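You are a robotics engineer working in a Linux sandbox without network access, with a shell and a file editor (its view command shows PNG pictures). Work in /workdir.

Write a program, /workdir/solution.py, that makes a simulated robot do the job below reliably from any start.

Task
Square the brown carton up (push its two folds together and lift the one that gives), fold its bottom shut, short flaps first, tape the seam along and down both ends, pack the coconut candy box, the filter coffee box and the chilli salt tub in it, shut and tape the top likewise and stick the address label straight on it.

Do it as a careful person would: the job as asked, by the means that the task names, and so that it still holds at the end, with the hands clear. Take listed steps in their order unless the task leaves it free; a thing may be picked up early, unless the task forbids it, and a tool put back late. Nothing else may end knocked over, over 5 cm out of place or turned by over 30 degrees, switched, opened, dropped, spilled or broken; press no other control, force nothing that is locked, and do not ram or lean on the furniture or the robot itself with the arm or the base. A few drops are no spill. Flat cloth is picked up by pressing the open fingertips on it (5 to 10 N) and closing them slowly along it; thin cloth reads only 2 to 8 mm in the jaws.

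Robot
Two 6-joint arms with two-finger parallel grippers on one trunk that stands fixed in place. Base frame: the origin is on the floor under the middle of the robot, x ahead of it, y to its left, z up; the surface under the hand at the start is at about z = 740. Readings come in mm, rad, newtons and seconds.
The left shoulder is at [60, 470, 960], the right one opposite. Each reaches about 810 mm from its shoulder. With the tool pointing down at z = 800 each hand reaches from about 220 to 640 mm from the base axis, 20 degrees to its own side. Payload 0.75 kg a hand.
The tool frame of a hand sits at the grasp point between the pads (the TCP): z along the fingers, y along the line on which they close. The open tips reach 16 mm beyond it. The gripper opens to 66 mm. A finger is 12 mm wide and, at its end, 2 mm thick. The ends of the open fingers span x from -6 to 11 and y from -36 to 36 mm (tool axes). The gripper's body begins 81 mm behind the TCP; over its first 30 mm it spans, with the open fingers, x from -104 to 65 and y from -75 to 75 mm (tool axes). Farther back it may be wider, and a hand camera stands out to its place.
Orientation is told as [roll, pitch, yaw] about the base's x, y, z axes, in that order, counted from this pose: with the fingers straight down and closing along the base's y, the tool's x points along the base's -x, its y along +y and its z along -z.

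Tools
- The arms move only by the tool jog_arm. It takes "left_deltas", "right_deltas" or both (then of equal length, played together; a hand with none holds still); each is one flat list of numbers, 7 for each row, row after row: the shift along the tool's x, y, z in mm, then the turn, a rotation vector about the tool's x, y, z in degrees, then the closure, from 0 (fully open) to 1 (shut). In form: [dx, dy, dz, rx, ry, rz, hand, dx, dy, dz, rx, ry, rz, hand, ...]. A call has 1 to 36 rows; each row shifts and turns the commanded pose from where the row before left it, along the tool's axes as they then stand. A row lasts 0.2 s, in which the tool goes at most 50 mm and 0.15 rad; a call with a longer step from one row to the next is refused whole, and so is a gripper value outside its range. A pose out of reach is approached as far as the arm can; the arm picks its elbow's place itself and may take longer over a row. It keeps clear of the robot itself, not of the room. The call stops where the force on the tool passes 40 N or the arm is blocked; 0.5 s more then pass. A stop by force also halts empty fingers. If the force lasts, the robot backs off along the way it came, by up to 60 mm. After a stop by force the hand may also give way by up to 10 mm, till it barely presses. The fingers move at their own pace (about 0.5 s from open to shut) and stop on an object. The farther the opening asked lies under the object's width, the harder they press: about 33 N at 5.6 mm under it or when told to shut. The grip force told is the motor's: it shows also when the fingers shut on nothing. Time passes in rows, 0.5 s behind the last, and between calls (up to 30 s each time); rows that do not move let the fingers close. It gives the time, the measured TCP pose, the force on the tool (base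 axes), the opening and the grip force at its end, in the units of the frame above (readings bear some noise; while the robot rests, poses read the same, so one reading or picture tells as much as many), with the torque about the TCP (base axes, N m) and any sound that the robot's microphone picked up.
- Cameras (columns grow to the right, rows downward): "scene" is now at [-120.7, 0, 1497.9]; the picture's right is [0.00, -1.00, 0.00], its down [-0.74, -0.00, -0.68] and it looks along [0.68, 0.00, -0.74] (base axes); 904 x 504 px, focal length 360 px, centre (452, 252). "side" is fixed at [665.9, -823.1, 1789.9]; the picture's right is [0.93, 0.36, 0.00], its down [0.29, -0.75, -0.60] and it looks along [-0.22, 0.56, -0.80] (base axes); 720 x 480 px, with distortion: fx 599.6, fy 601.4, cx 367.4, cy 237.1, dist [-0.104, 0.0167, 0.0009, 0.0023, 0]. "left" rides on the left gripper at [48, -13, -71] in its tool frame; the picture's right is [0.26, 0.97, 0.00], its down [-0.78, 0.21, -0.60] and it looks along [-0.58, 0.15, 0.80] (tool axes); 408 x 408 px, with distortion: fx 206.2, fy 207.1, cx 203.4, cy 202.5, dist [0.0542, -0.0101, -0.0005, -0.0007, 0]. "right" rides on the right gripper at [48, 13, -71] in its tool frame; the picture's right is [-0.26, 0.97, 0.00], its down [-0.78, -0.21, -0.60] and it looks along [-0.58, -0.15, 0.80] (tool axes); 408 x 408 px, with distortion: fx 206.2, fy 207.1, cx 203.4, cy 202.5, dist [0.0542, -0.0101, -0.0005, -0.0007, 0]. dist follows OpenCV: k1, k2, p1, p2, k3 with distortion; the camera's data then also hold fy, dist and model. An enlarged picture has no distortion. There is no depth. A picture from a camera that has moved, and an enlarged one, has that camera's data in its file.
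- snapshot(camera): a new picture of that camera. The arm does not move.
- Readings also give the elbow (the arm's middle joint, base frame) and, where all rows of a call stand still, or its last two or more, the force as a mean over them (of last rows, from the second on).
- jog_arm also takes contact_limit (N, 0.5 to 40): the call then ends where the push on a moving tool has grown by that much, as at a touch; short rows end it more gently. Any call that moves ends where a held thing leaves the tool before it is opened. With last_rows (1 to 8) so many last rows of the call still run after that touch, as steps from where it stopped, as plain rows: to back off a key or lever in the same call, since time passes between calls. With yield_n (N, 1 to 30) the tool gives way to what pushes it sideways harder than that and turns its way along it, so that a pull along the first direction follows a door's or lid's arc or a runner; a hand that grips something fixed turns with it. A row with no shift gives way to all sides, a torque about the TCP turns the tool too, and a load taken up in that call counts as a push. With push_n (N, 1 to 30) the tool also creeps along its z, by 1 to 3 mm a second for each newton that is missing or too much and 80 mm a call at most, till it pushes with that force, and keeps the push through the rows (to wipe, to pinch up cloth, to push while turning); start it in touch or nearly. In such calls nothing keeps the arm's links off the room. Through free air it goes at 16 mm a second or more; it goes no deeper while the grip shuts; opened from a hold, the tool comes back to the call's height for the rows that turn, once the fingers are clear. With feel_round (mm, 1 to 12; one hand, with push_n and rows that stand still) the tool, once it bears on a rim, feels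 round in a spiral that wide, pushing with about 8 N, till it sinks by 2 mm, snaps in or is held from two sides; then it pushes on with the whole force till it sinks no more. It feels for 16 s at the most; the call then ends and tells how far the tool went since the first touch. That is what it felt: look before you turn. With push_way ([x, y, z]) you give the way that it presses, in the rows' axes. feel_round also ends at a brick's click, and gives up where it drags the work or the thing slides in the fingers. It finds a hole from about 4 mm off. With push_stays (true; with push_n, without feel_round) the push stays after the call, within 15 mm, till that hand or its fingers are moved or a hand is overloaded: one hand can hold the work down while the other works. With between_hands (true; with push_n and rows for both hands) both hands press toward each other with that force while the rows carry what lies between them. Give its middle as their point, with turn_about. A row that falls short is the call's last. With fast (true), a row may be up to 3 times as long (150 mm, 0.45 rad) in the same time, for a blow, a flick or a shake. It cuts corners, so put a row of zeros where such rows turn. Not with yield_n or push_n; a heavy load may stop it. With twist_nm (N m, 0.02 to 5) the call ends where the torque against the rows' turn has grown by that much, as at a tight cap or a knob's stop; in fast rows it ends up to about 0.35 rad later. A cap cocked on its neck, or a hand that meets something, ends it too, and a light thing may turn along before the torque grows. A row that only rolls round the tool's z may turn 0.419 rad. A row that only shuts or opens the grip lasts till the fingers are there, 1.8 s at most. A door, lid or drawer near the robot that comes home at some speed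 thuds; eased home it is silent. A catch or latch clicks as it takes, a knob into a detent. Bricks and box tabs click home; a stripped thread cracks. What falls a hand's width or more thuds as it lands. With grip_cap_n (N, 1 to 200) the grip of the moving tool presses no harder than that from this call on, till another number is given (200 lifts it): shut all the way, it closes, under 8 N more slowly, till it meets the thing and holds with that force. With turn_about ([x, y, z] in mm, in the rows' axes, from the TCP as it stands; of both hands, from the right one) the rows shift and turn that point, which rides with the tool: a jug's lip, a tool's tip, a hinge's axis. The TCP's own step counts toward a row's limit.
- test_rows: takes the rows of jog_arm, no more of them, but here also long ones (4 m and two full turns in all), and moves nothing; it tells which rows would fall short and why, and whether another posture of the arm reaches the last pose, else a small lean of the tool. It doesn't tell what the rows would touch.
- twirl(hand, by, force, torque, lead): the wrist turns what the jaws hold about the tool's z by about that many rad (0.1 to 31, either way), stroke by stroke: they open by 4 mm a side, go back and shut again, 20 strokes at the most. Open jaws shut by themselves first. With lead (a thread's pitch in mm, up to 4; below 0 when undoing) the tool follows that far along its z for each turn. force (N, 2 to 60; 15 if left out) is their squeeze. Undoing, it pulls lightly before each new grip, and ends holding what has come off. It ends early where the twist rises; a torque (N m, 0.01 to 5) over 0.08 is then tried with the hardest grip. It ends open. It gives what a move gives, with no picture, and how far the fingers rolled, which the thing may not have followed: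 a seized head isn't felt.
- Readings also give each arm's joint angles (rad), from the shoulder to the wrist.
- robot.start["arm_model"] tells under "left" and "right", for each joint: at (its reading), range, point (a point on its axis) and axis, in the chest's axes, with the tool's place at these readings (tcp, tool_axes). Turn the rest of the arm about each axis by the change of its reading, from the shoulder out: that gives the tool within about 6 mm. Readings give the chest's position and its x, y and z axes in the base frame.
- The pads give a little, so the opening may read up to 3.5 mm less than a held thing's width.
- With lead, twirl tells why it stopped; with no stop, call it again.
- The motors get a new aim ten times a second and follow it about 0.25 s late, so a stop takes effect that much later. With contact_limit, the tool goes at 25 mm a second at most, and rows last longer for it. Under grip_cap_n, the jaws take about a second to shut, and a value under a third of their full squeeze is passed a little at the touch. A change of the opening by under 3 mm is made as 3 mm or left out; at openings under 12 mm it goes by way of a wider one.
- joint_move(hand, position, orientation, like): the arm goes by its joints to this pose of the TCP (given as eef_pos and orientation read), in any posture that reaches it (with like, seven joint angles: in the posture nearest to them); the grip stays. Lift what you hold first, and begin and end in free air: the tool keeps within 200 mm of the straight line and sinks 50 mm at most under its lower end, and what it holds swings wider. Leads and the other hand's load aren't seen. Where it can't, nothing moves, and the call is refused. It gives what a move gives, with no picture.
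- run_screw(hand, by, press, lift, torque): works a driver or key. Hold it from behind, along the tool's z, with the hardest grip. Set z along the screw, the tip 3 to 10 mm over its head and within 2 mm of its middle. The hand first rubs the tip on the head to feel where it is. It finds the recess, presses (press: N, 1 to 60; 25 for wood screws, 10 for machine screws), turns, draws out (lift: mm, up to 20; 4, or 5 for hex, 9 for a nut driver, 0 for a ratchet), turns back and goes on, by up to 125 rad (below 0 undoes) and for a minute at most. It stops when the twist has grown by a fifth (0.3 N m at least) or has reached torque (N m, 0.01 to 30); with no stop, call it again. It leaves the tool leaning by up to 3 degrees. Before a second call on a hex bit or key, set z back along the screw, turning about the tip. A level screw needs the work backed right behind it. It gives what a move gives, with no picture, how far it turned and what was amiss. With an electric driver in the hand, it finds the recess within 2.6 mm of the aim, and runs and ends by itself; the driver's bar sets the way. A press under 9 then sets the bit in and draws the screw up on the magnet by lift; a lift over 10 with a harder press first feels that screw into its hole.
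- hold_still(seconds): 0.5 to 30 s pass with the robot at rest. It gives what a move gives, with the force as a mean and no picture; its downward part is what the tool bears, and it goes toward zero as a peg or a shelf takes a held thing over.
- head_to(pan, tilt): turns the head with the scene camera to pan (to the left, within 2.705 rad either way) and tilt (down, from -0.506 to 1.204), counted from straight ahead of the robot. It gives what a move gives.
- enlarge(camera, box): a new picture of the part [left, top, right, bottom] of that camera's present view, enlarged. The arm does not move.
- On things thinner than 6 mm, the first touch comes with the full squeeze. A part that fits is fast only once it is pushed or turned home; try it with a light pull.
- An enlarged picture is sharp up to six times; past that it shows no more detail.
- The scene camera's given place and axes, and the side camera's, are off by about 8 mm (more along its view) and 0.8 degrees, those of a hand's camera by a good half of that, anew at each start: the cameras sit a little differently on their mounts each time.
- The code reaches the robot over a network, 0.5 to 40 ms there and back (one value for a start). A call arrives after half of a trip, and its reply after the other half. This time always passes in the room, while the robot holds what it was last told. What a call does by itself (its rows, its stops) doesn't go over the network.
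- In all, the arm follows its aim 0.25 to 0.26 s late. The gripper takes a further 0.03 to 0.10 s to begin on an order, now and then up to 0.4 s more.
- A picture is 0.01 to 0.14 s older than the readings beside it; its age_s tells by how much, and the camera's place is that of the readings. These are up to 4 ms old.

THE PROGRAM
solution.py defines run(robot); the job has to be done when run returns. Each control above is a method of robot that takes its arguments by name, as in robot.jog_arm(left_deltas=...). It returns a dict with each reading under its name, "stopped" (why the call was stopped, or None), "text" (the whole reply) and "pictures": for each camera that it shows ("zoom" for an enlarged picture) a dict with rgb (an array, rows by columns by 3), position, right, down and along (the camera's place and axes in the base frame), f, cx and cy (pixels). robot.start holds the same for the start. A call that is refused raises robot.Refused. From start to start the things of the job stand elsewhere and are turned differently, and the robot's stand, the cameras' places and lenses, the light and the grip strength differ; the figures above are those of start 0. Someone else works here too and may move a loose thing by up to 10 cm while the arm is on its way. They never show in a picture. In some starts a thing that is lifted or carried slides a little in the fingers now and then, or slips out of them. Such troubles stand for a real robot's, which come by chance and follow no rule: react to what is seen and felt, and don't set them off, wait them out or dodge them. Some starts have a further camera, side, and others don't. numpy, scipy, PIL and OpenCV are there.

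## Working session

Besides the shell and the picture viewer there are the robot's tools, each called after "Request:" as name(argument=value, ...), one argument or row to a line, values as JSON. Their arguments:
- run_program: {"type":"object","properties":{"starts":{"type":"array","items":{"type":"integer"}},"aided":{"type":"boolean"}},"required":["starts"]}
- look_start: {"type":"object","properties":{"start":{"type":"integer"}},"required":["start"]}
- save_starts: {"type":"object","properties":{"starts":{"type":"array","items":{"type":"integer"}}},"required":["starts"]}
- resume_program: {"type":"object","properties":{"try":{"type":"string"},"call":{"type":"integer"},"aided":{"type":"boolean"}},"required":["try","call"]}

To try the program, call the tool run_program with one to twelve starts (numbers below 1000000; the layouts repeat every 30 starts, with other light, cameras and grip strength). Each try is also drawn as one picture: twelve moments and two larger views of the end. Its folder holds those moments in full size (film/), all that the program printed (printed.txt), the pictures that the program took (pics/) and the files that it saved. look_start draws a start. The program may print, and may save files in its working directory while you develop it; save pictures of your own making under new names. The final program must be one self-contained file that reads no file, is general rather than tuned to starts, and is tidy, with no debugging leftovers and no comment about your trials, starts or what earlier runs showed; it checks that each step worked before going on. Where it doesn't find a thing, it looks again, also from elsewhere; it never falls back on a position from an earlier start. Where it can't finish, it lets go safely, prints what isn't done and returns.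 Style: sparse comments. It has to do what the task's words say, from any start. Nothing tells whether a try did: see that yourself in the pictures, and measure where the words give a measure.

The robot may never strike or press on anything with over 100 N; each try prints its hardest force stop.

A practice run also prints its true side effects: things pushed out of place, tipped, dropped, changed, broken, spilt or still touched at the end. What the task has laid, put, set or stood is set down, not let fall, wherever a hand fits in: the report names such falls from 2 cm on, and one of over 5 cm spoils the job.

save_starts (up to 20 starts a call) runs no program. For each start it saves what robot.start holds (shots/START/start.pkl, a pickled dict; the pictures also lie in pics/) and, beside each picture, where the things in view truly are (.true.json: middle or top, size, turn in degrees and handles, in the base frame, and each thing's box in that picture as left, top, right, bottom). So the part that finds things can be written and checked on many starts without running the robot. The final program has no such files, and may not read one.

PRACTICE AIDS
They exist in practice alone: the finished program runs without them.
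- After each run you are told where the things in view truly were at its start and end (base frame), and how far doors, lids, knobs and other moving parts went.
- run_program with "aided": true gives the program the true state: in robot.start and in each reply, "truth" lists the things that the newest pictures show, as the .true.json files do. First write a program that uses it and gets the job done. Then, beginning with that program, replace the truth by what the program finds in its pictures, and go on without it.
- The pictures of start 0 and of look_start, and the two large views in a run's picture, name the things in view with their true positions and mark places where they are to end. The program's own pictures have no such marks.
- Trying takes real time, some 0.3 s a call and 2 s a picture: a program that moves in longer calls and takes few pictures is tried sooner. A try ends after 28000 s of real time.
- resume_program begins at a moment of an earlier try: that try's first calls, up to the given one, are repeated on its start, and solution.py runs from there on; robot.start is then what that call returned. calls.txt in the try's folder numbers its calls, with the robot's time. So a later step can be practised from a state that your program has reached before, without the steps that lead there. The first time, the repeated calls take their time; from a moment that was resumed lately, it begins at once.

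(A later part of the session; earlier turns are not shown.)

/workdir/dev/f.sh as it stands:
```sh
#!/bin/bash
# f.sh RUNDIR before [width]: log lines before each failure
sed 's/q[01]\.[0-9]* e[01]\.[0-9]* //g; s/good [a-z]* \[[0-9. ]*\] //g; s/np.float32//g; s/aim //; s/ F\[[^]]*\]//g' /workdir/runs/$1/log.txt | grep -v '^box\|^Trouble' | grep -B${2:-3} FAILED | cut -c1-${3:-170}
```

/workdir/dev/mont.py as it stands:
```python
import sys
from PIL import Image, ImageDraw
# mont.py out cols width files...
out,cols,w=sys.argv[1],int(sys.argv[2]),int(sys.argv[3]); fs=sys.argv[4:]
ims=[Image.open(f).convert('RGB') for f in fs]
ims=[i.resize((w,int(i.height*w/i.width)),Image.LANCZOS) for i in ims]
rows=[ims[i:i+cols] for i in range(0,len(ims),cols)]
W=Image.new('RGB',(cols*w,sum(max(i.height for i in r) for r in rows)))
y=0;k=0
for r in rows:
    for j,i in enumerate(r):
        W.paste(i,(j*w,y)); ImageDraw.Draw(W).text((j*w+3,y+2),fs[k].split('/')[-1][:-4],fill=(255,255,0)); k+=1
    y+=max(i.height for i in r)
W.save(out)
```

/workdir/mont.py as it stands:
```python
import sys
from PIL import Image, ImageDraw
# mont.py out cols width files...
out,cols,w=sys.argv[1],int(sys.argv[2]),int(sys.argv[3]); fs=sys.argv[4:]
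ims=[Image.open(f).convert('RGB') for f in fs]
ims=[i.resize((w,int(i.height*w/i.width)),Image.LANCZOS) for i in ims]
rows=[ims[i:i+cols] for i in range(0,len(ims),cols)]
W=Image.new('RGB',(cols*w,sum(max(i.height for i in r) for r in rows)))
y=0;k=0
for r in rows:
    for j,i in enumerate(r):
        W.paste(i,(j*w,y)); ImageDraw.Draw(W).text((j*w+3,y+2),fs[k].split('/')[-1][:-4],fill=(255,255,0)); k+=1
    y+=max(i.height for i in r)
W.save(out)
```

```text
truly, at the start (base frame, mm): brown carton middle [450.0, -70.0, 742.0], turned -90.0 degrees; coconut candy box middle [433.0, 153.0, 757.0], turned 78.0 degrees; brown carton inside top [405.0, -70.0, 823.0], turned -90.0 degrees; filter coffee box middle [309.0, 340.0, 760.0], turned -100.0 degrees; chilli salt tub middle [482.0, 348.0, 763.0], turned 55.0 degrees; address label middle [555.0, 210.0, 815.0], turned -90.0 degrees; brown carton left bottom flap middle [363.0, -40.0, 748.0], turned to 0.0 degrees (shut 90.0, open 0.0); brown carton front bottom flap middle [359.0, -70.0, 742.0], turned to 0.0 degrees (shut 90.0, open 0.0); brown carton back bottom flap middle [359.0, -230.0, 751.0], turned to 0.0 degrees (shut 90.0, open 0.0); brown carton left wall middle [450.0, -40.0, 748.0], turned to 2.0 degrees (shut 90.0, open 0.0); brown carton right bottom flap middle [363.0, -260.0, 745.0], turned to -0.0 degrees (shut 90.0, open 0.0); label feeder middle [581.0, 210.0, 777.0], turned -90.0 degrees; brown carton back wall middle [450.0, -230.0, 751.0], turned to 178.0 degrees (shut 90.0, open 0.0); brown carton right wall middle [450.0, -260.0, 745.0], turned to 2.0 degrees (shut 90.0, open 0.0); brown carton left top flap middle [537.0, -40.0, 748.0], turned to 0.0 degrees (shut 90.0, open 0.0);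 brown carton front top flap middle [541.0, -70.0, 742.0], turned to 0.0 degrees (shut 90.0, open 0.0)
truly, at the end (base frame, mm): brown carton middle [460.0, -214.0, 792.0], turned -85.0 degrees; coconut candy box middle [390.0, -168.0, 764.0], turned 8.0 degrees; brown carton inside top [378.0, -221.0, 748.0], turned -85.0 degrees; filter coffee box middle [413.0, -229.0, 766.0], turned -173.0 degrees; chilli salt tub middle [327.0, -230.0, 768.0], turned -121.0 degrees; address label middle [339.0, -221.0, 845.0], turned -175.0 degrees; brown carton right top flap middle [385.0, -289.0, 838.0], turned to 91.5 degrees (shut 90.0, open 0.0); brown carton front top flap middle [419.0, -218.0, 843.0], turned to 90.1 degrees (shut 90.0, open 0.0); brown carton back top flap middle [337.0, -218.0, 843.0], turned to 90.3 degrees (shut 90.0, open 0.0); brown carton right wall middle [387.0, -330.0, 792.0], turned to 92.1 degrees (shut 90.0, open 0.0); brown carton left top flap middle [371.0, -147.0, 839.0], turned to 90.0 degrees (shut 90.0, open 0.0); red tape gun middle [468.0, -482.0, 769.0], turned 11.0 degrees
truly, parts that move: brown carton left bottom flap turns from 90 (shut) to 0 (open) degrees: 0 at the start, 0 to 105.9 on the way, 89.7 at the end; brown carton front bottom flap turns from 90 (shut) to 0 (open) degrees: 0 at the start, 0 to 90.4 on the way, 90 at the end; brown carton back bottom flap turns from 90 (shut) to 0 (open) degrees: 0 at the start, 0 to 90.7 on the way, 90 at the end; brown carton left wall turns from 90 (shut) to 0 (open) degrees: 2 at the start, 2 to 135 on the way, 92.1 at the end; brown carton right bottom flap turns from 90 (shut) to 0 (open) degrees: -0 at the start, -0 to 156.2 on the way, 89.7 at the end; brown carton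 back wall turns from 90 (shut) to 0 (open) degrees: 178 at the start, 45 to 178 on the way, 87.9 at the end; brown carton right wall turns from 90 (shut) to 0 (open) degrees: 2 at the start, 2 to 135 on the way, 92.1 at the end; brown carton left top flap turns from 90 (shut) to 0 (open) degrees: 0 at the start, 0 to 105.8 on the way, 90 at the end
The carton is packed, taped and labelled.

start 75: the program ran to its end; ended at 855 s after 688 calls; force stops 0; side effects: none; picture: runs/090_start75/film.png
truly, at the start (base frame, mm): brown carton middle [453.0, -127.0, 742.0], turned -95.0 degrees; coconut candy box middle [371.0, 88.0, 757.0], turned -156.0 degrees; brown carton inside top [409.0, -123.0, 823.0], turned -95.0 degrees; filter coffee box middle [424.0, 221.0, 760.0], turned -11.0 degrees; chilli salt tub middle [514.0, 58.0, 763.0], turned 10.0 degrees; address label middle [622.0, 110.0, 815.0], turned -91.0 degrees; brown carton left bottom flap middle [369.0, -90.0, 748.0], turned to 0.0 degrees (shut 90.0, open 0.0); brown carton front bottom flap middle [362.0, -120.0, 742.0], turned to 0.0 degrees (shut 90.0, open 0.0); brown carton left wall middle [456.0, -97.0, 748.0], turned to 2.0 degrees (shut 90.0, open 0.0); brown carton back bottom flap middle [350.0, -279.0, 751.0], turned to 0.0 degrees (shut 90.0, open 0.0); brown carton right bottom flap middle [351.0, -309.0, 745.0], turned to -0.0 degrees (shut 90.0, open 0.0); brown carton back wall middle [441.0, -286.0, 751.0], turned to 178.0 degrees (shut 90.0, open 0.0); brown carton right wall middle [438.0, -316.0, 745.0], turned to 2.0 degrees (shut 90.0, open 0.0); brown carton left top flap middle [543.0, -104.0, 748.0], turned to 0.0 degrees (shut 90.0, open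 0.0); brown carton front top flap middle [544.0, -134.0, 742.0], turned to 0.0 degrees (shut 90.0, open 0.0); brown carton back top flap middle [532.0, -293.0, 751.0], turned to 0.0 degrees (shut 90.0, open 0.0)
truly, at the end (base frame, mm): brown carton middle [440.0, -217.0, 792.0], turned -93.0 degrees; coconut candy box middle [377.0, -163.0, 764.0], turned 177.0 degrees; brown carton inside top [359.0, -212.0, 748.0], turned -93.0 degrees; filter coffee box middle [392.0, -225.0, 765.0], turned -3.0 degrees; chilli salt tub middle [305.0, -218.0, 768.0], turned -142.0 degrees; address label middle [319.0, -212.0, 845.0], turned 177.0 degrees; brown carton right top flap middle [355.0, -284.0, 838.0], turned to 91.9 degrees (shut 90.0, open 0.0); brown carton front top flap middle [400.0, -215.0, 843.0], turned to 90.3 degrees (shut 90.0, open 0.0); brown carton back top flap middle [317.0, -211.0, 843.0], turned to 90.3 degrees (shut 90.0, open 0.0); brown carton right wall middle [352.0, -324.0, 792.0], turned to 89.7 degrees (shut 90.0, open 0.0); brown carton left top flap middle [363.0, -142.0, 839.0], turned to 90.0 degrees (shut 90.0, open 0.0)
truly, parts that move: brown carton left bottom flap turns from 90 (shut) to 0 (open) degrees: 0 at the start, 0 to 109.3 on the way, 89.7 at the end; brown carton front bottom flap turns from 90 (shut) to 0 (open) degrees: 0 at the start, 0 to 90.3 on the way, 90 at the end; brown carton left wall turns from 90 (shut) to 0 (open) degrees: 2 at the start, 2 to 135 on the way, 89.7 at the end; brown carton back bottom flap turns from 90 (shut) to 0 (open) degrees: 0 at the start, 0 to 90.7 on the way, 90 at the end; brown carton right bottom flap turns from 90 (shut) to 0 (open) degrees: -0 at the start, -0 to 160.5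 on the way, 89.7 at the end; brown carton back wall turns from 90 (shut) to 0 (open) degrees: 178 at the start, 45 to 178 on the way, 90.3 at the end; brown carton right wall turns from 90 (shut) to 0 (open) degrees: 2 at the start, 2 to 135 on the way, 89.7 at the end; brown carton left top flap turns from 90 (shut) to 0 (open) degrees: 0 at the start, 0 to 105.9 on the way, 90 at the end
The carton is packed, taped and labelled.

start 77: the program ran to its end; ended at 860 s after 692 calls; force stops 0; side effects: none; picture: runs/090_start77/film.png
truly, at the start (base frame, mm): brown carton middle [408.0, -176.0, 742.0], turned -78.0 degrees; coconut candy box middle [555.0, 61.0, 757.0], turned -11.0 degrees; brown carton inside top [365.0, -186.0, 823.0], turned -78.0 degrees; filter coffee box middle [400.0, 81.0, 760.0], turned 79.0 degrees; chilli salt tub middle [388.0, 233.0, 763.0], turned 100.0 degrees; address label middle [572.0, 192.0, 815.0], turned -102.0 degrees; brown carton left bottom flap middle [316.0, -165.0, 748.0], turned to 0.0 degrees (shut 90.0, open 0.0); brown carton front bottom flap middle [319.0, -195.0, 742.0], turned to 0.0 degrees (shut 90.0, open 0.0); brown carton left wall middle [402.0, -147.0, 748.0], turned to 2.0 degrees (shut 90.0, open 0.0); brown carton back bottom flap middle [352.0, -352.0, 751.0], turned to 0.0 degrees (shut 90.0, open 0.0); brown carton back wall middle [441.0, -333.0, 751.0], turned to 178.0 degrees (shut 90.0, open 0.0); brown carton left top flap middle [488.0, -129.0, 748.0], turned to 0.0 degrees (shut 90.0, open 0.0); brown carton front top flap middle [498.0, -157.0, 742.0], turned to 0.0 degrees (shut 90.0, open 0.0); brown carton right bottom flap middle [362.0, -380.0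, 745.0], turned to -0.0 degrees (shut 90.0, open 0.0); brown carton right wall middle [448.0, -362.0, 745.0], turned to 2.0 degrees (shut 90.0, open 0.0); brown carton back top flap middle [531.0, -314.0, 751.0], turned to 0.0 degrees (shut 90.0, open 0.0)
truly, at the end (base frame, mm): brown carton middle [440.0, -212.0, 792.0], turned -92.0 degrees; coconut candy box middle [377.0, -157.0, 764.0], turned -2.0 degrees; brown carton inside top [358.0, -210.0, 748.0], turned -92.0 degrees; filter coffee box middle [392.0, -218.0, 765.0], turned -2.0 degrees; chilli salt tub middle [304.0, -214.0, 768.0], turned -52.0 degrees; address label middle [318.0, -207.0, 845.0], turned 179.0 degrees; brown carton right top flap middle [356.0, -280.0, 837.0], turned to 92.8 degrees (shut 90.0, open 0.0); brown carton front top flap middle [399.0, -211.0, 843.0], turned to 90.2 degrees (shut 90.0, open 0.0); brown carton back top flap middle [317.0, -207.0, 843.0], turned to 90.3 degrees (shut 90.0, open 0.0); brown carton right wall middle [354.0, -321.0, 792.0], turned to 90.6 degrees (shut 90.0, open 0.0); brown carton left top flap middle [360.0, -138.0, 839.0], turned to 90.0 degrees (shut 90.0, open 0.0)
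truly, parts that move: brown carton left bottom flap turns from 90 (shut) to 0 (open) degrees: 0 at the start, 0 to 106 on the way, 89.7 at the end; brown carton front bottom flap turns from 90 (shut) to 0 (open) degrees: 0 at the start, 0 to 90.3 on the way, 90 at the end; brown carton left wall turns from 90 (shut) to 0 (open) degrees: 2 at the start, 2 to 135 on the way, 90.6 at the end; brown carton back bottom flap turns from 90 (shut) to 0 (open) degrees: 0 at the start, 0 to 90.9 on the way, 90 at the end; brown carton back wall turns from 90 (shut) to 0 (open) degrees: 178 at the start, 45 to 178 on the way, 89.4 at the end; brown carton left top flap turns from 90 (shut) to 0 (open) degrees: 0 at the start, 0 to 105.7 on the way, 90 at the end; brown carton front top flap turns from 90 (shut) to 0 (open) degrees: 0 at the start, -1.5 to 90.5 on the way, 90.2 at the end; brown carton right bottom flap turns from 90 (shut) to 0 (open) degrees: -0 at the start, -0 to 156.2 on the way, 89.7 at the end
The carton is packed, taped and labelled.

start 80: the program ran to its end; ended at 1171 s after 960 calls; force stops 0; side effects: none; picture: runs/090_start80/film.png
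truly, at the start (base frame, mm): brown carton middle [354.0, -7.0, 742.0], turned -80.0 degrees; coconut candy box middle [364.0, 169.0, 757.0], turned 8.0 degrees; brown carton inside top [311.0, -15.0, 823.0], turned -80.0 degrees; filter coffee box middle [436.0, 292.0, 760.0], turned 129.0 degrees; chilli salt tub middle [524.0, 111.0, 763.0], turned 138.0 degrees; address label middle [643.0, 206.0, 815.0], turned -98.0 degrees; brown carton back wall middle [383.0, -164.0, 751.0], turned to 178.0 degrees (shut 90.0, open 0.0); brown carton back bottom flap middle [293.0, -181.0, 751.0], turned to 0.0 degrees (shut 90.0, open 0.0); brown carton left wall middle [349.0, 23.0, 748.0], turned to 2.0 degrees (shut 90.0, open 0.0); brown carton front bottom flap middle [265.0, -23.0, 742.0], turned to 0.0 degrees (shut 90.0, open 0.0); brown carton left bottom flap middle [263.0, 7.0, 748.0], turned to 0.0 degrees (shut 90.0, open 0.0); brown carton right wall middle [388.0, -194.0, 745.0], turned to 2.0 degrees (shut 90.0, open 0.0); brown carton right bottom flap middle [302.0, -210.0, 745.0], turned to -0.0 degrees (shut 90.0, open 0.0); brown carton back top flap middle [473.0, -148.0, 751.0], turned to 0.0 degrees (shut 90.0, open 0.0); brown carton front top flap middle [444.0, 9.0, 742.0], turned to 0.0 degrees (shut 90.0, open 0.0); brown carton left top flap middle [435.0, 38.0, 748.0], turned to 0.0 degrees (shut 90.0, open 0.0)
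truly, at the end (base frame, mm): brown carton middle [444.0, -220.0, 792.0], turned -91.0 degrees; coconut candy box middle [383.0, -162.0, 764.0], turned -2.0 degrees; brown carton inside top [363.0, -219.0, 748.0], turned -91.0 degrees; filter coffee box middle [397.0, -229.0, 765.0], turned -1.0 degrees; chilli salt tub middle [310.0, -227.0, 768.0], turned -16.0 degrees; address label middle [324.0, -218.0, 845.0], turned 180.0 degrees; brown carton right top flap middle [362.0, -289.0, 836.0], turned to 93.8 degrees (shut 90.0, open 0.0); brown carton front top flap middle [404.0, -219.0, 843.0], turned to 90.2 degrees (shut 90.0, open 0.0); brown carton back top flap middle [321.0, -217.0, 843.0], turned to 90.3 degrees (shut 90.0, open 0.0); brown carton right wall middle [361.0, -330.0, 792.0], turned to 90.2 degrees (shut 90.0, open 0.0); brown carton left top flap middle [363.0, -147.0, 839.0], turned to 90.0 degrees (shut 90.0, open 0.0)
truly, parts that move: brown carton back wall turns from 90 (shut) to 0 (open) degrees: 178 at the start, 45 to 178 on the way, 89.8 at the end; brown carton back bottom flap turns from 90 (shut) to 0 (open) degrees: 0 at the start, 0 to 90.5 on the way, 90 at the end; brown carton left wall turns from 90 (shut) to 0 (open) degrees: 2 at the start, 2 to 135 on the way, 90.2 at the end; brown carton front bottom flap turns from 90 (shut) to 0 (open) degrees: 0 at the start, 0 to 90.4 on the way, 90 at the end; brown carton left bottom flap turns from 90 (shut) to 0 (open) degrees: 0 at the start, 0 to 105.9 on the way, 89.7 at the end; brown carton right wall turns from 90 (shut) to 0 (open) degrees: 2 at the start, 2 to 135 on the way, 90.2 at the end; brown carton right bottom flap turns from 90 (shut) to 0 (open) degrees: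 -0 at the start, -0 to 154.4 on the way, 89.7 at the end; brown carton back top flap turns from 90 (shut) to 0 (open) degrees: 0 at the start, -0.7 to 90.4 on the way, 90.3 at the end
Trouble taping the bottom: the tape does not cover the seam and both ends.
Trouble taping the top: the tape does not cover the seam and both ends.
The carton is packed, taped and labelled.

start 81: the program ran to its end; ended at 853 s after 691 calls; force stops 0; side effects: none; picture: runs/090_start81/film.png
truly, at the start (base frame, mm): brown carton middle [450.0, -120.0, 742.0], turned -90.0 degrees; coconut candy box middle [370.0, 60.0, 757.0], turned 0.0 degrees; brown carton inside top [405.0, -120.0, 823.0], turned -90.0 degrees; filter coffee box middle [360.0, 145.0, 760.0], turned 0.0 degrees; chilli salt tub middle [314.0, 313.0, 763.0], turned 159.0 degrees; address label middle [555.0, 160.0, 815.0], turned -90.0 degrees; brown carton left bottom flap middle [363.0, -90.0, 748.0], turned to 0.0 degrees (shut 90.0, open 0.0); brown carton front bottom flap middle [359.0, -120.0, 742.0], turned to 0.0 degrees (shut 90.0, open 0.0); brown carton left wall middle [450.0, -90.0, 748.0], turned to 2.0 degrees (shut 90.0, open 0.0); brown carton back bottom flap middle [359.0, -280.0, 751.0], turned to 0.0 degrees (shut 90.0, open 0.0); brown carton right bottom flap middle [363.0, -310.0, 745.0], turned to -0.0 degrees (shut 90.0, open 0.0); brown carton back wall middle [450.0, -280.0, 751.0], turned to 178.0 degrees (shut 90.0, open 0.0); brown carton right wall middle [450.0, -310.0, 745.0], turned to 2.0 degrees (shut 90.0, open 0.0); brown carton left top flap middle [537.0, -90.0, 748.0], turned to 0.0 degrees (shut 90.0, open 0.0); brown carton front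 top flap middle [541.0, -120.0, 742.0], turned to 0.0 degrees (shut 90.0, open 0.0); label feeder middle [581.0, 160.0, 777.0], turned -90.0 degrees
truly, at the end (base frame, mm): brown carton middle [440.0, -206.0, 792.0], turned -97.0 degrees; coconut candy box middle [380.0, -148.0, 764.0], turned -7.0 degrees; brown carton inside top [359.0, -196.0, 748.0], turned -97.0 degrees; filter coffee box middle [391.0, -209.0, 765.0], turned -7.0 degrees; chilli salt tub middle [307.0, -199.0, 768.0], turned 4.0 degrees; address label middle [324.0, -193.0, 845.0], turned 174.0 degrees; brown carton right top flap middle [350.0, -268.0, 838.0], turned to 92.0 degrees (shut 90.0, open 0.0); brown carton front top flap middle [400.0, -201.0, 843.0], turned to 90.3 degrees (shut 90.0, open 0.0); brown carton back top flap middle [318.0, -193.0, 843.0], turned to 90.3 degrees (shut 90.0, open 0.0); brown carton right wall middle [346.0, -308.0, 792.0], turned to 89.2 degrees (shut 90.0, open 0.0)
truly, parts that move: brown carton left bottom flap turns from 90 (shut) to 0 (open) degrees: 0 at the start, 0 to 108.2 on the way, 89.7 at the end; brown carton front bottom flap turns from 90 (shut) to 0 (open) degrees: 0 at the start, 0 to 90.3 on the way, 90 at the end; brown carton left wall turns from 90 (shut) to 0 (open) degrees: 2 at the start, 2 to 135 on the way, 89.2 at the end; brown carton back bottom flap turns from 90 (shut) to 0 (open) degrees: 0 at the start, 0 to 90.4 on the way, 90 at the end; brown carton right bottom flap turns from 90 (shut) to 0 (open) degrees: -0 at the start, -0 to 154.3 on the way, 89.7 at the end; brown carton back wall turns from 90 (shut) to 0 (open) degrees: 178 at the start, 45 to 178 on the way, 90.8 at the end; brown carton right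 wall turns from 90 (shut) to 0 (open) degrees: 2 at the start, 2 to 135 on the way, 89.2 at the end; brown carton left top flap turns from 90 (shut) to 0 (open) degrees: 0 at the start, 0 to 105.5 on the way, 90 at the end
The carton is packed, taped and labelled.

start 82: the program ran to its end; ended at 863 s after 692 calls; force stops 0; side effects: none; picture: runs/090_start82/film.png
truly, at the start (base frame, mm): brown carton middle [450.0, -120.0, 742.0], turned -90.0 degrees; coconut candy box middle [384.0, 58.0, 757.0], turned 0.0 degrees; brown carton inside top [405.0, -120.0, 823.0], turned -90.0 degrees; filter coffee box middle [560.0, 37.0, 760.0], turned 5.0 degrees; chilli salt tub middle [381.0, 291.0, 763.0], turned -164.0 degrees; address label middle [555.0, 160.0, 815.0], turned -90.0 degrees; brown carton left bottom flap middle [363.0, -90.0, 748.0], turned to 0.0 degrees (shut 90.0, open 0.0); label feeder middle [581.0, 160.0, 777.0], turned -90.0 degrees; brown carton front bottom flap middle [359.0, -120.0, 742.0], turned to 0.0 degrees (shut 90.0, open 0.0); brown carton left wall middle [450.0, -90.0, 748.0], turned to 2.0 degrees (shut 90.0, open 0.0); brown carton back bottom flap middle [359.0, -280.0, 751.0], turned to 0.0 degrees (shut 90.0, open 0.0); brown carton right bottom flap middle [363.0, -310.0, 745.0], turned to -0.0 degrees (shut 90.0, open 0.0); brown carton back wall middle [450.0, -280.0, 751.0], turned to 178.0 degrees (shut 90.0, open 0.0); brown carton left top flap middle [537.0, -90.0, 748.0], turned to 0.0 degrees (shut 90.0, open 0.0); brown carton front top flap middle [541.0, -120.0, 742.0], turned to 0.0 degrees (shut 90.0, open 0.0); brown carton right wall middle [450.0, -310.0, 745.0],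 turned to 2.0 degrees (shut 90.0, open 0.0)
truly, at the end (base frame, mm): brown carton middle [443.0, -213.0, 792.0], turned -89.0 degrees; coconut candy box middle [375.0, -160.0, 764.0], turned 1.0 degrees; brown carton inside top [361.0, -214.0, 748.0], turned -89.0 degrees; filter coffee box middle [395.0, -221.0, 765.0], turned 2.0 degrees; chilli salt tub middle [308.0, -221.0, 768.0], turned 16.0 degrees; address label middle [323.0, -213.0, 845.0], turned -179.0 degrees; brown carton right top flap middle [363.0, -284.0, 838.0], turned to 91.6 degrees (shut 90.0, open 0.0); brown carton front top flap middle [402.0, -214.0, 843.0], turned to 90.3 degrees (shut 90.0, open 0.0); brown carton back top flap middle [320.0, -212.0, 843.0], turned to 90.3 degrees (shut 90.0, open 0.0); brown carton right wall middle [362.0, -324.0, 792.0], turned to 91.0 degrees (shut 90.0, open 0.0); brown carton left top flap middle [360.0, -141.0, 839.0], turned to 90.0 degrees (shut 90.0, open 0.0)
truly, parts that move: brown carton left bottom flap turns from 90 (shut) to 0 (open) degrees: 0 at the start, 0 to 108.2 on the way, 89.7 at the end; brown carton front bottom flap turns from 90 (shut) to 0 (open) degrees: 0 at the start, 0 to 90.3 on the way, 90 at the end; brown carton left wall turns from 90 (shut) to 0 (open) degrees: 2 at the start, 2 to 135 on the way, 91 at the end; brown carton back bottom flap turns from 90 (shut) to 0 (open) degrees: 0 at the start, 0 to 90.7 on the way, 90 at the end; brown carton right bottom flap turns from 90 (shut) to 0 (open) degrees: -0 at the start, -0 to 157.2 on the way, 89.7 at the end; brown carton back wall turns from 90 (shut) to 0 (open) degrees: 178 at the start, 45 to 178 on the way, 89 at the end; brown carton left top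 flap turns from 90 (shut) to 0 (open) degrees: 0 at the start, 0 to 106.2 on the way, 90 at the end; brown carton front top flap turns from 90 (shut) to 0 (open) degrees: 0 at the start, -1.4 to 90.4 on the way, 90.3 at the end
The carton is packed, taped and labelled.

start 83: the program ran to its end; ended at 563 s after 509 calls; force stops 0; side effects: none; picture: runs/090_start83/film.png
truly, at the start (base frame, mm): brown carton middle [450.0, -70.0, 742.0], turned -90.0 degrees; coconut candy box middle [398.0, 339.0, 757.0], turned 107.0 degrees; brown carton inside top [405.0, -70.0, 823.0], turned -90.0 degrees; filter coffee box middle [340.0, 221.0, 760.0], turned 6.0 degrees; chilli salt tub middle [476.0, 118.0, 763.0], turned -91.0 degrees; address label middle [555.0, 210.0, 815.0], turned -90.0 degrees; brown carton front bottom flap middle [359.0, -70.0, 742.0], turned to 0.0 degrees (shut 90.0, open 0.0); brown carton left bottom flap middle [363.0, -40.0, 748.0], turned to 0.0 degrees (shut 90.0, open 0.0); brown carton back bottom flap middle [359.0, -230.0, 751.0], turned to 0.0 degrees (shut 90.0, open 0.0); brown carton left wall middle [450.0, -40.0, 748.0], turned to 2.0 degrees (shut 90.0, open 0.0); brown carton right bottom flap middle [363.0, -260.0, 745.0], turned to -0.0 degrees (shut 90.0, open 0.0); brown carton back wall middle [450.0, -230.0, 751.0], turned to 178.0 degrees (shut 90.0, open 0.0); brown carton right wall middle [450.0, -260.0, 745.0], turned to 2.0 degrees (shut 90.0, open 0.0); label feeder middle [581.0, 210.0, 777.0], turned -90.0 degrees; brown carton left top flap middle [537.0, -40.0, 748.0], turned to 0.0 degrees (shut 90.0, open 0.0); brown carton front top flap middle [541.0, -70.0, 742.0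], turned to 0.0 degrees (shut 90.0, open 0.0)
truly, at the end (base frame, mm): brown carton middle [453.0, -215.0, 792.0], turned -88.0 degrees; coconut candy box middle [386.0, -164.0, 764.0], turned -179.0 degrees; brown carton inside top [371.0, -217.0, 748.0], turned -88.0 degrees; filter coffee box middle [340.0, 221.0, 760.0], turned 6.0 degrees; chilli salt tub middle [321.0, -225.0, 769.0], turned 62.0 degrees; address label middle [555.0, 210.0, 815.0], turned -90.0 degrees; brown carton right top flap middle [375.0, -327.0, 880.0], turned to -0.0 degrees (shut 90.0, open 0.0); brown carton back top flap middle [290.0, -216.0, 884.0], turned to 0.9 degrees (shut 90.0, open 0.0); brown carton right wall middle [374.0, -327.0, 792.0], turned to 91.3 degrees (shut 90.0, open 0.0); brown carton front top flap middle [453.0, -215.0, 884.0], turned to -0.5 degrees (shut 90.0, open 0.0); red tape gun middle [479.0, -484.0, 769.0], turned 9.0 degrees
truly, parts that move: brown carton front bottom flap turns from 90 (shut) to 0 (open) degrees: 0 at the start, 0 to 90.3 on the way, 90.3 at the end; brown carton left bottom flap turns from 90 (shut) to 0 (open) degrees: 0 at the start, 0 to 107.6 on the way, 90 at the end; brown carton back bottom flap turns from 90 (shut) to 0 (open) degrees: 0 at the start, 0 to 90.8 on the way, 90.3 at the end; brown carton left wall turns from 90 (shut) to 0 (open) degrees: 2 at the start, 2 to 135 on the way, 91.3 at the end; brown carton right bottom flap turns from 90 (shut) to 0 (open) degrees: -0 at the start, -0 to 160.4 on the way, 90 at the end; brown carton back wall turns from 90 (shut) to 0 (open) degrees: 178 at the start, 45 to 178 on the way, 88.7 at the end; brown carton right wall turns from 90 (shut) to 0 (open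) degrees: 2 at the start, 2 to 135 on the way, 91.3 at the end; brown carton left top flap turns from 90 (shut) to 0 (open) degrees: 0 at the start, 0 to 0 on the way, -0 at the end
Trouble packing the goods: the chilli salt tub is not seen.
Trouble packing the goods: the chilli salt tub is not seen.
Trouble packing the goods: the chilli salt tub is not seen.
Not done: packing the goods, folding the top shut, taping the top, sticking the label on.

start 84: the program ran to its end; ended at 910 s after 767 calls; force stops 0; side effects: none; picture: runs/090_start84/film.png
truly, at the start (base frame, mm): brown carton middle [436.0, -91.0, 742.0], turned -89.0 degrees; coconut candy box middle [429.0, 98.0, 757.0], turned 16.0 degrees; brown carton inside top [391.0, -92.0, 823.0], turned -89.0 degrees; filter coffee box middle [434.0, 245.0, 760.0], turned -141.0 degrees; chilli salt tub middle [316.0, 316.0, 763.0], turned 62.0 degrees; address label middle [587.0, 222.0, 815.0], turned -111.0 degrees; brown carton left bottom flap middle [348.0, -63.0, 748.0], turned to 0.0 degrees (shut 90.0, open 0.0); brown carton front bottom flap middle [344.0, -93.0, 742.0], turned to 0.0 degrees (shut 90.0, open 0.0); label feeder middle [611.0, 213.0, 777.0], turned -111.0 degrees; brown carton back bottom flap middle [347.0, -253.0, 751.0], turned to 0.0 degrees (shut 90.0, open 0.0); brown carton left wall middle [435.0, -61.0, 748.0], turned to 2.0 degrees (shut 90.0, open 0.0); brown carton back wall middle [439.0, -251.0, 751.0], turned to 178.0 degrees (shut 90.0, open 0.0); brown carton right bottom flap middle [352.0, -283.0, 745.0], turned to -0.0 degrees (shut 90.0, open 0.0); brown carton right wall middle [439.0, -281.0, 745.0], turned to 2.0 degrees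 (shut 90.0, open 0.0); brown carton left top flap middle [523.0, -59.0, 748.0], turned to 0.0 degrees (shut 90.0, open 0.0); brown carton front top flap middle [527.0, -90.0, 742.0], turned to 0.0 degrees (shut 90.0, open 0.0)
truly, at the end (base frame, mm): brown carton middle [437.0, -219.0, 792.0], turned -93.0 degrees; coconut candy box middle [372.0, -161.0, 764.0], turned -2.0 degrees; brown carton inside top [355.0, -215.0, 748.0], turned -93.0 degrees; filter coffee box middle [390.0, -223.0, 765.0], turned 178.0 degrees; chilli salt tub middle [301.0, -219.0, 768.0], turned -119.0 degrees; address label middle [315.0, -213.0, 845.0], turned 178.0 degrees; brown carton right top flap middle [352.0, -286.0, 839.0], turned to 90.2 degrees (shut 90.0, open 0.0); brown carton front top flap middle [396.0, -217.0, 843.0], turned to 90.2 degrees (shut 90.0, open 0.0); brown carton back top flap middle [314.0, -213.0, 843.0], turned to 90.3 degrees (shut 90.0, open 0.0); brown carton right wall middle [350.0, -327.0, 792.0], turned to 90.3 degrees (shut 90.0, open 0.0); brown carton left top flap middle [358.0, -144.0, 839.0], turned to 90.0 degrees (shut 90.0, open 0.0)
truly, parts that move: brown carton left bottom flap turns from 90 (shut) to 0 (open) degrees: 0 at the start, 0 to 105.9 on the way, 89.7 at the end; brown carton front bottom flap turns from 90 (shut) to 0 (open) degrees: 0 at the start, 0 to 90.3 on the way, 90 at the end; brown carton back bottom flap turns from 90 (shut) to 0 (open) degrees: 0 at the start, 0 to 90.7 on the way, 90 at the end; brown carton left wall turns from 90 (shut) to 0 (open) degrees: 2 at the start, 2 to 135 on the way, 90.3 at the end; brown carton back wall turns from 90 (shut) to 0 (open) degrees: 178 at the start,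 45 to 178 on the way, 89.7 at the end; brown carton right bottom flap turns from 90 (shut) to 0 (open) degrees: -0 at the start, -0 to 157.9 on the way, 89.7 at the end; brown carton right wall turns from 90 (shut) to 0 (open) degrees: 2 at the start, 2 to 135 on the way, 90.3 at the end; brown carton left top flap turns from 90 (shut) to 0 (open) degrees: 0 at the start, 0 to 105.5 on the way, 90 at the end
Trouble packing the goods: the coconut candy box is not well in the fingers.
Trouble packing the goods: the coconut candy box is not well in the fingers.
The carton is packed, taped and labelled.

start 88: the program ran to its end; ended at 897 s after 716 calls; force stops 0; side effects: none; picture: runs/090_start88/film.png
truly, at the start (base frame, mm): brown carton middle [366.0, -124.0, 742.0], turned -75.0 degrees; coconut candy box middle [431.0, 154.0, 757.0], turned 10.0 degrees; brown carton inside top [323.0, -135.0, 823.0], turned -75.0 degrees; filter coffee box middle [427.0, 369.0, 760.0], turned -156.0 degrees; chilli salt tub middle [576.0, 68.0, 763.0], turned 114.0 degrees; address label middle [542.0, 268.0, 815.0], turned -91.0 degrees; brown carton left wall middle [358.0, -95.0, 748.0], turned to 2.0 degrees (shut 90.0, open 0.0); brown carton left bottom flap middle [274.0, -117.0, 748.0], turned to 0.0 degrees (shut 90.0, open 0.0); brown carton front bottom flap middle [277.0, -147.0, 742.0], turned to 0.0 degrees (shut 90.0, open 0.0); brown carton left top flap middle [443.0, -73.0, 748.0], turned to 0.0 degrees (shut 90.0, open 0.0); brown carton front top flap middle [454.0, -101.0, 742.0], turned to 0.0 degrees (shut 90.0, open 0.0); brown carton back wall middle [406.0, -279.0, 751.0], turned to 178.0 degrees (shut 90.0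, open 0.0); brown carton back bottom flap middle [318.0, -302.0, 751.0], turned to 0.0 degrees (shut 90.0, open 0.0); brown carton back top flap middle [494.0, -256.0, 751.0], turned to 0.0 degrees (shut 90.0, open 0.0); label feeder middle [568.0, 267.0, 777.0], turned -91.0 degrees
truly, at the end (base frame, mm): brown carton middle [435.0, -202.0, 792.0], turned -94.0 degrees; coconut candy box middle [374.0, -144.0, 764.0], turned -5.0 degrees; brown carton inside top [354.0, -196.0, 748.0], turned -94.0 degrees; filter coffee box middle [387.0, -205.0, 765.0], turned 176.0 degrees; chilli salt tub middle [301.0, -198.0, 768.0], turned -42.0 degrees; address label middle [312.0, -191.0, 845.0], turned 176.0 degrees; brown carton right top flap middle [350.0, -266.0, 838.0], turned to 91.1 degrees (shut 90.0, open 0.0); brown carton front top flap middle [395.0, -199.0, 843.0], turned to 90.2 degrees (shut 90.0, open 0.0); brown carton back top flap middle [313.0, -190.0, 843.0], turned to 90.3 degrees (shut 90.0, open 0.0); brown carton right wall middle [346.0, -306.0, 792.0], turned to 91.3 degrees (shut 90.0, open 0.0)
truly, parts that move: brown carton left wall turns from 90 (shut) to 0 (open) degrees: 2 at the start, 2 to 135 on the way, 91.3 at the end; brown carton left bottom flap turns from 90 (shut) to 0 (open) degrees: 0 at the start, 0 to 106.6 on the way, 89.7 at the end; brown carton front bottom flap turns from 90 (shut) to 0 (open) degrees: 0 at the start, 0 to 90.4 on the way, 90 at the end; brown carton left top flap turns from 90 (shut) to 0 (open) degrees: 0 at the start, 0 to 106.2 on the way, 90 at the end; brown carton front top flap turns from 90 (shut) to 0 (open) degrees: 0 at the start, -0.5 to 90.4 on the way, 90.2 at the end; brown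 carton back wall turns from 90 (shut) to 0 (open) degrees: 178 at the start, 45 to 178 on the way, 88.7 at the end; brown carton back bottom flap turns from 90 (shut) to 0 (open) degrees: 0 at the start, 0 to 90.9 on the way, 90 at the end; brown carton back top flap turns from 90 (shut) to 0 (open) degrees: 0 at the start, 0 to 90.4 on the way, 90.3 at the end
The carton is packed, taped and labelled.
```

```bash
cd /workdir; grep -h "^inside" runs/090_*/log.txt runs/089_*/log.txt | cut -c1-90 | awk '{print $2,$3}' | sort -k1,1 -k2,2n | awk '{printf "%s ", ($1!=p? "\n"$1": ":"") $2; p=$1}'; echo; grep -E "inside|FAILED" runs/090_start83/log.txt | cut -c1-150; ls runs/090_start83/*.png; echo; grep -E "close|gripped|Trouble" runs/090_start84/log.txt | sed 's/^.*close/close/' | cut -c1-150 | head -14
```

```text
card: 591 1427 1472 1829 1870 1909 1944 2008 2098 2099 2107 2157 2182 2241 2245 2277 2301 2430 
green: 3085 3552 3579 3699 3740 3744 3788 3911 3995 4003 4065 4084 4090 4169 4291 4380 4404 4662 
red: 5705 5723 6253 6991 7068 7073 7102 7115 7178 7215 7221 7241 7455 7469 7567 7774 7897 
inside green 3911 [5500] | good [17 56 -30] yaw 1 tilt 0
inside card 591 [5500, 2290] | good [-46 -6 -25] yaw 62 tilt 5
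  FAILED call 470 t 551 l [1 0 -5] F[3 0 0] w66 r [3 1 -5] F[6 0 5] w66 | true [371 -216 792] 2.0 tilt 90 wall 91.3 bot [90, 90, 90, 90] top [1, 0, 0,
  FAILED call 488 t 557 l [1 0 -5] F[1 -1 1] w66 r [2 0 -5] F[5 0 3] w66 | true [371 -216 792] 2.0 tilt 90 wall 91.3 bot [90, 90, 90, 90] top [1, 0, 0
  FAILED call 506 t 563 l [0 0 -5] F[2 0 1] w66 r [2 0 -6] F[4 0 3] w66 | true [371 -216 792] 2.0 tilt 90 wall 91.3 bot [90, 90, 90, 90] top [1, 0, 0,
runs/090_start83/fail471c.png
runs/090_start83/fail471i.png
runs/090_start83/fail489c.png
runs/090_start83/fail489i.png
runs/090_start83/fail507c.png
runs/090_start83/fail507i.png
runs/090_start83/film.png
runs/090_start83/in398.png
runs/090_start83/in452.png

close left green [-0.5 1.2] 0.0 1.0 | good [0 -3 0] yaw 0 tilt 0
gripped (0, 85, 0) l [-1 1 -3] F[-2 3 3] w49 r [3 -2 -8] F[1 0 -1] w58
close left green [0.5 0.8] 0.0 1.0 | good [-1 -2 0] yaw -0 tilt 0
close right green [-6.8 -0.2] -2.0 0.83 | good [-2 -2 0] yaw 0 tilt 0
gripped (0, 65, 14) l [2 -1 -6] F[3 0 2] w62 r [-1 0 -3] F[-1 -4 4] w49
close right green [0.2 0] 0.0 0.67 | good [-2 -1 0] yaw 0 tilt 0
Trouble packing the goods: the coconut candy box is not well in the fingers.
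close right green [-8 -0.2] -2.5 0.81 | good [-3 -2 0] yaw 0 tilt 0
gripped (0, 65, 14) l [1 0 -6] F[2 0 0] w62 r [-2 0 -7] F[-4 -6 3] w49
close right green [0.8 0] 0.0 0.66 | good [-2 0 0] yaw 1 tilt 0
Trouble packing the goods: the coconut candy box is not well in the fingers.
close right green [-5.8 0] -2.0 0.84 | good [-2 -2 0] yaw 0 tilt 0
gripped (0, 65, 14) l [0 0 -5] F[1 0 0] w62 r [-1 -1 -5] F[-1 -2 3] w49
close right green [5.5 1.5] 0.0 0.7 | good [-2 -1 0] yaw 0 tilt 0
```

```bash
cd /workdir && dev/f.sh 090_start80 24 150 | cut -c1-150 | head -56; python3 mont.py /tmp/m.png 4 375 runs/090_start*/endc.png
```

```text
MARK gun 230 t 293
[0.01, 0.01, 0.02, 0.01, 0.02, 0.01, 0.02]
hover [-2 0 84] lag [-3 4 1] w22 true [-7 7 91] psi 42 tilt 1 box [4 -2 0] 
on [-2 0 58] lag [-1 -1 0] w22 true [-5 6 66] psi 42 tilt 1 box [4 -2 0] ['rip']
at [-2 -70 58] lag [-5 1 -3] w22 true [-9 -57 67] psi 44 tilt 1 box [2 -2 0] ['rip, rip']
[0.68, 0.68, 0.67, 0.68, 0.67, 0.69, 0.67]
hover [-2 137 -12] lag [-2 2 0] w22 true [-2 143 -9] psi 4 tilt 0 box [2 -2 0] ['snap']
on [-2 95 -12] lag [-4 -1 -3] w23 true [-6 126 -13] psi 10 tilt -1 box [0 -2 0] 
at [-2 95 60] lag [6 -20 3] w23 true [3 104 66] psi 13 tilt -0 box [0 -2 0] ['rip, rip']
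hover [-2 60 84] lag [4 1 -1] w22 true [3 66 87] psi 26 tilt 1 box [0 -2 0] ['rip']
on [-2 60 62] lag [-1 -3 -1] w22 true [-1 62 66] psi 26 tilt 1 box [0 -2 0] ['snap, rip']
at [-2 95 62] lag [3 -3 0] w22 true [4 98 66] psi 26 tilt 1 box [0 -2 0] ['rip']
at [-2 -138 62] lag [-6 -11 -9] w22 true [-12 -142 58] psi 31 tilt -0 box [0 -2 0] ['rip, rip, rip, rip']
hover [-2 -150 34] lag [-3 3 5] w22 true [-6 -144 47] psi 67 tilt 2 box [0 -2 0] 
on [-2 -114 34] lag [0 0 6] w23 true [-12 -126 28] psi 61 tilt -0 box [0 -2 0] ['rip']
at [-2 -114 60] lag [-3 10 15] w23 true [-16 -116 63] psi 62 tilt -1 box [0 -2 0] ['rip']
at [-2 -114 -2] lag [-7 25 31] w23 true [-16 -77 67] psi 78 tilt -1 box [0 -2 0] ['rip']
at [-2 -114 -2] lag [4 43 39] w23 true [-3 -50 65] psi 57 tilt 0 box [0 -2 0] ['rip, rip']
off [-2 -246 18] lag [0 2 3] w23 true [-11 -263 16] psi 26 tilt 0 box [0 -2 0] ['rip', 'rip, snap']
laid l [5 -2 -11] w0 r [3 0 3] w22 [553 -461 772]
back [-3.968 3.525 0] 1.0
[0.71, 0.69, 0.72, 0.7, 0.69, 0.67, 0.68, 0.66, 0.66, 0.67, 0.67, 0.66, 0.67, 0.67, 0.66, 0.67, 0.7]
[0.61, 0.43, 0.32, 0.28]
[0.57, 0.49, 0.45, 0.01]
  FAILED call 314 t 393 l [-1 0 -2] w66 r [-2 1 0] w66 | true [372 -220 871] -6.0 tilt 90 wall 90.3 bot [90, 90, 90, 92] top [2, 0, -1, 0] []
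--
MARK gun 694 t 844
[0.01, 0.02, 0.02, 0.01, 0.02, 0.02, 0.02]
hover [-2 0 84] lag [3 2 1] w22 true [-6 8 93] psi 42 tilt -1 box [5 -4 -2] 
on [-2 0 58] lag [1 -1 -1] w22 true [-8 5 66] psi 41 tilt -1 box [5 -4 -2] ['rip']
at [-2 -70 58] lag [-5 0 -4] w22 true [-11 -58 66] psi 43 tilt -1 box [5 -4 -2] ['rip, rip']
[0.66, 0.66, 0.66, 0.65, 0.65, 0.65, 0.64]
hover [-2 138 -12] lag [-1 0 2] w22 true [-7 141 -6] psi 4 tilt -0 box [5 -4 -2] ['snap']
on [-2 92 -12] lag [-2 0 -1] w23 true [-7 127 -10] psi 11 tilt -0 box [5 -4 -2] ['rip']
at [-2 92 60] lag [8 -18 3] w23 true [2 96 66] psi 11 tilt -0 box [5 -4 -2] ['snap, rip, rip']
hover [-2 60 84] lag [3 1 0] w22 true [-12 67 83] psi 26 tilt -2 box [5 -4 -2] ['rip']
on [-2 60 68] lag [-1 -3 0] w22 true [-15 60 66] psi 25 tilt -2 box [5 -4 -2] 
at [-2 95 68] lag [-1 -1 0] w22 true [-14 98 66] psi 25 tilt -2 box [5 -4 -2] 
at [-2 -138 68] lag [-11 -7 -13] w22 true [-22 -135 57] psi 30 tilt -3 box [5 -4 -2] ['snap, rip']
hover [-2 -150 34] lag [-4 4 3] w22 true [-11 -136 44] psi 66 tilt -1 box [5 -4 -2] 
on [-2 -122 34] lag [-3 0 6] w23 true [-13 -126 27] psi 61 tilt -1 box [5 -4 -2] ['rip']
at [-2 -122 60] lag [-2 2 4] w23 true [-11 -126 49] psi 60 tilt -1 box [5 -4 -2] ['rip']
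at [-2 -122 -2] lag [0 4 7] w23 true [-7 -125 -9] psi 60 tilt 0 box [5 -2 -2] ['rip, snap, rip']
at [-2 -122 -2] lag [-1 9 8] w23 true [-11 -125 -5] psi 39 tilt -1 box [5 -2 -2] ['snap']
off [-2 -246 18] lag [0 3 1] w23 true [-8 -258 12] psi 26 tilt -1 box [5 -2 -2] 
laid l [6 -1 -12] w0 r [4 2 5] w22 [559 -458 772]
back [3.624 4.86 0] -0.75
[0.69, 0.68, 0.67, 0.67, 0.68, 0.67, 0.65, 0.66, 0.66, 0.64, 0.01, 0.02, 0.01, 0.01, 0.65, 0.66, 0.66]
[0.21, 0.27, 0.31, 0.32]
[0.43, 0.34, 0.26, 0.24]
  FAILED call 779 t 947 l [0 -1 -2] w66 r [-2 0 -1] w66 | true [366 -214 792] -2.0 tilt 90 wall 90.2 bot [90, 90, 90, 90] top [90, 90, 90, 94] []
```

View /tmp/m.png

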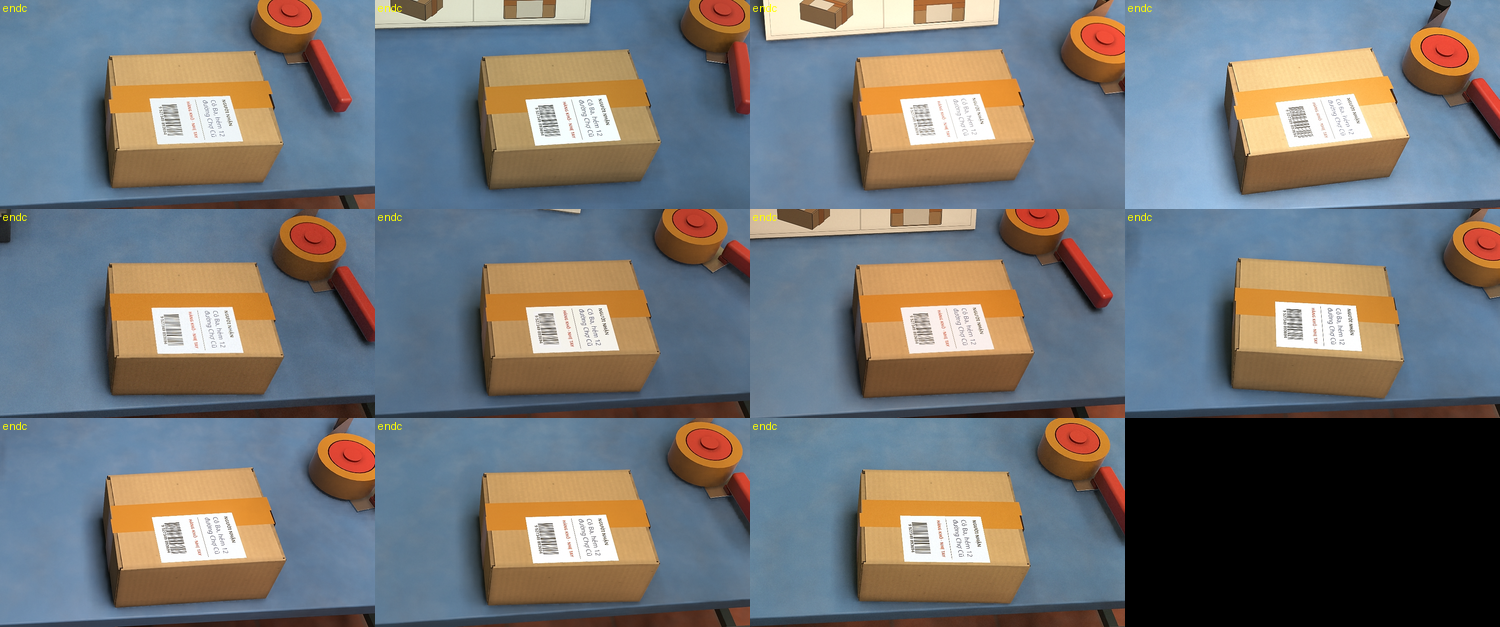

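```bash
cd /workdir && python3 mont.py /tmp/m2.png 3 480 runs/090_start83/in398.png runs/090_start83/in452.png runs/090_start83/fail471c.png $(ls runs/090_start84/in*.png)
```

```text
(no output)
```

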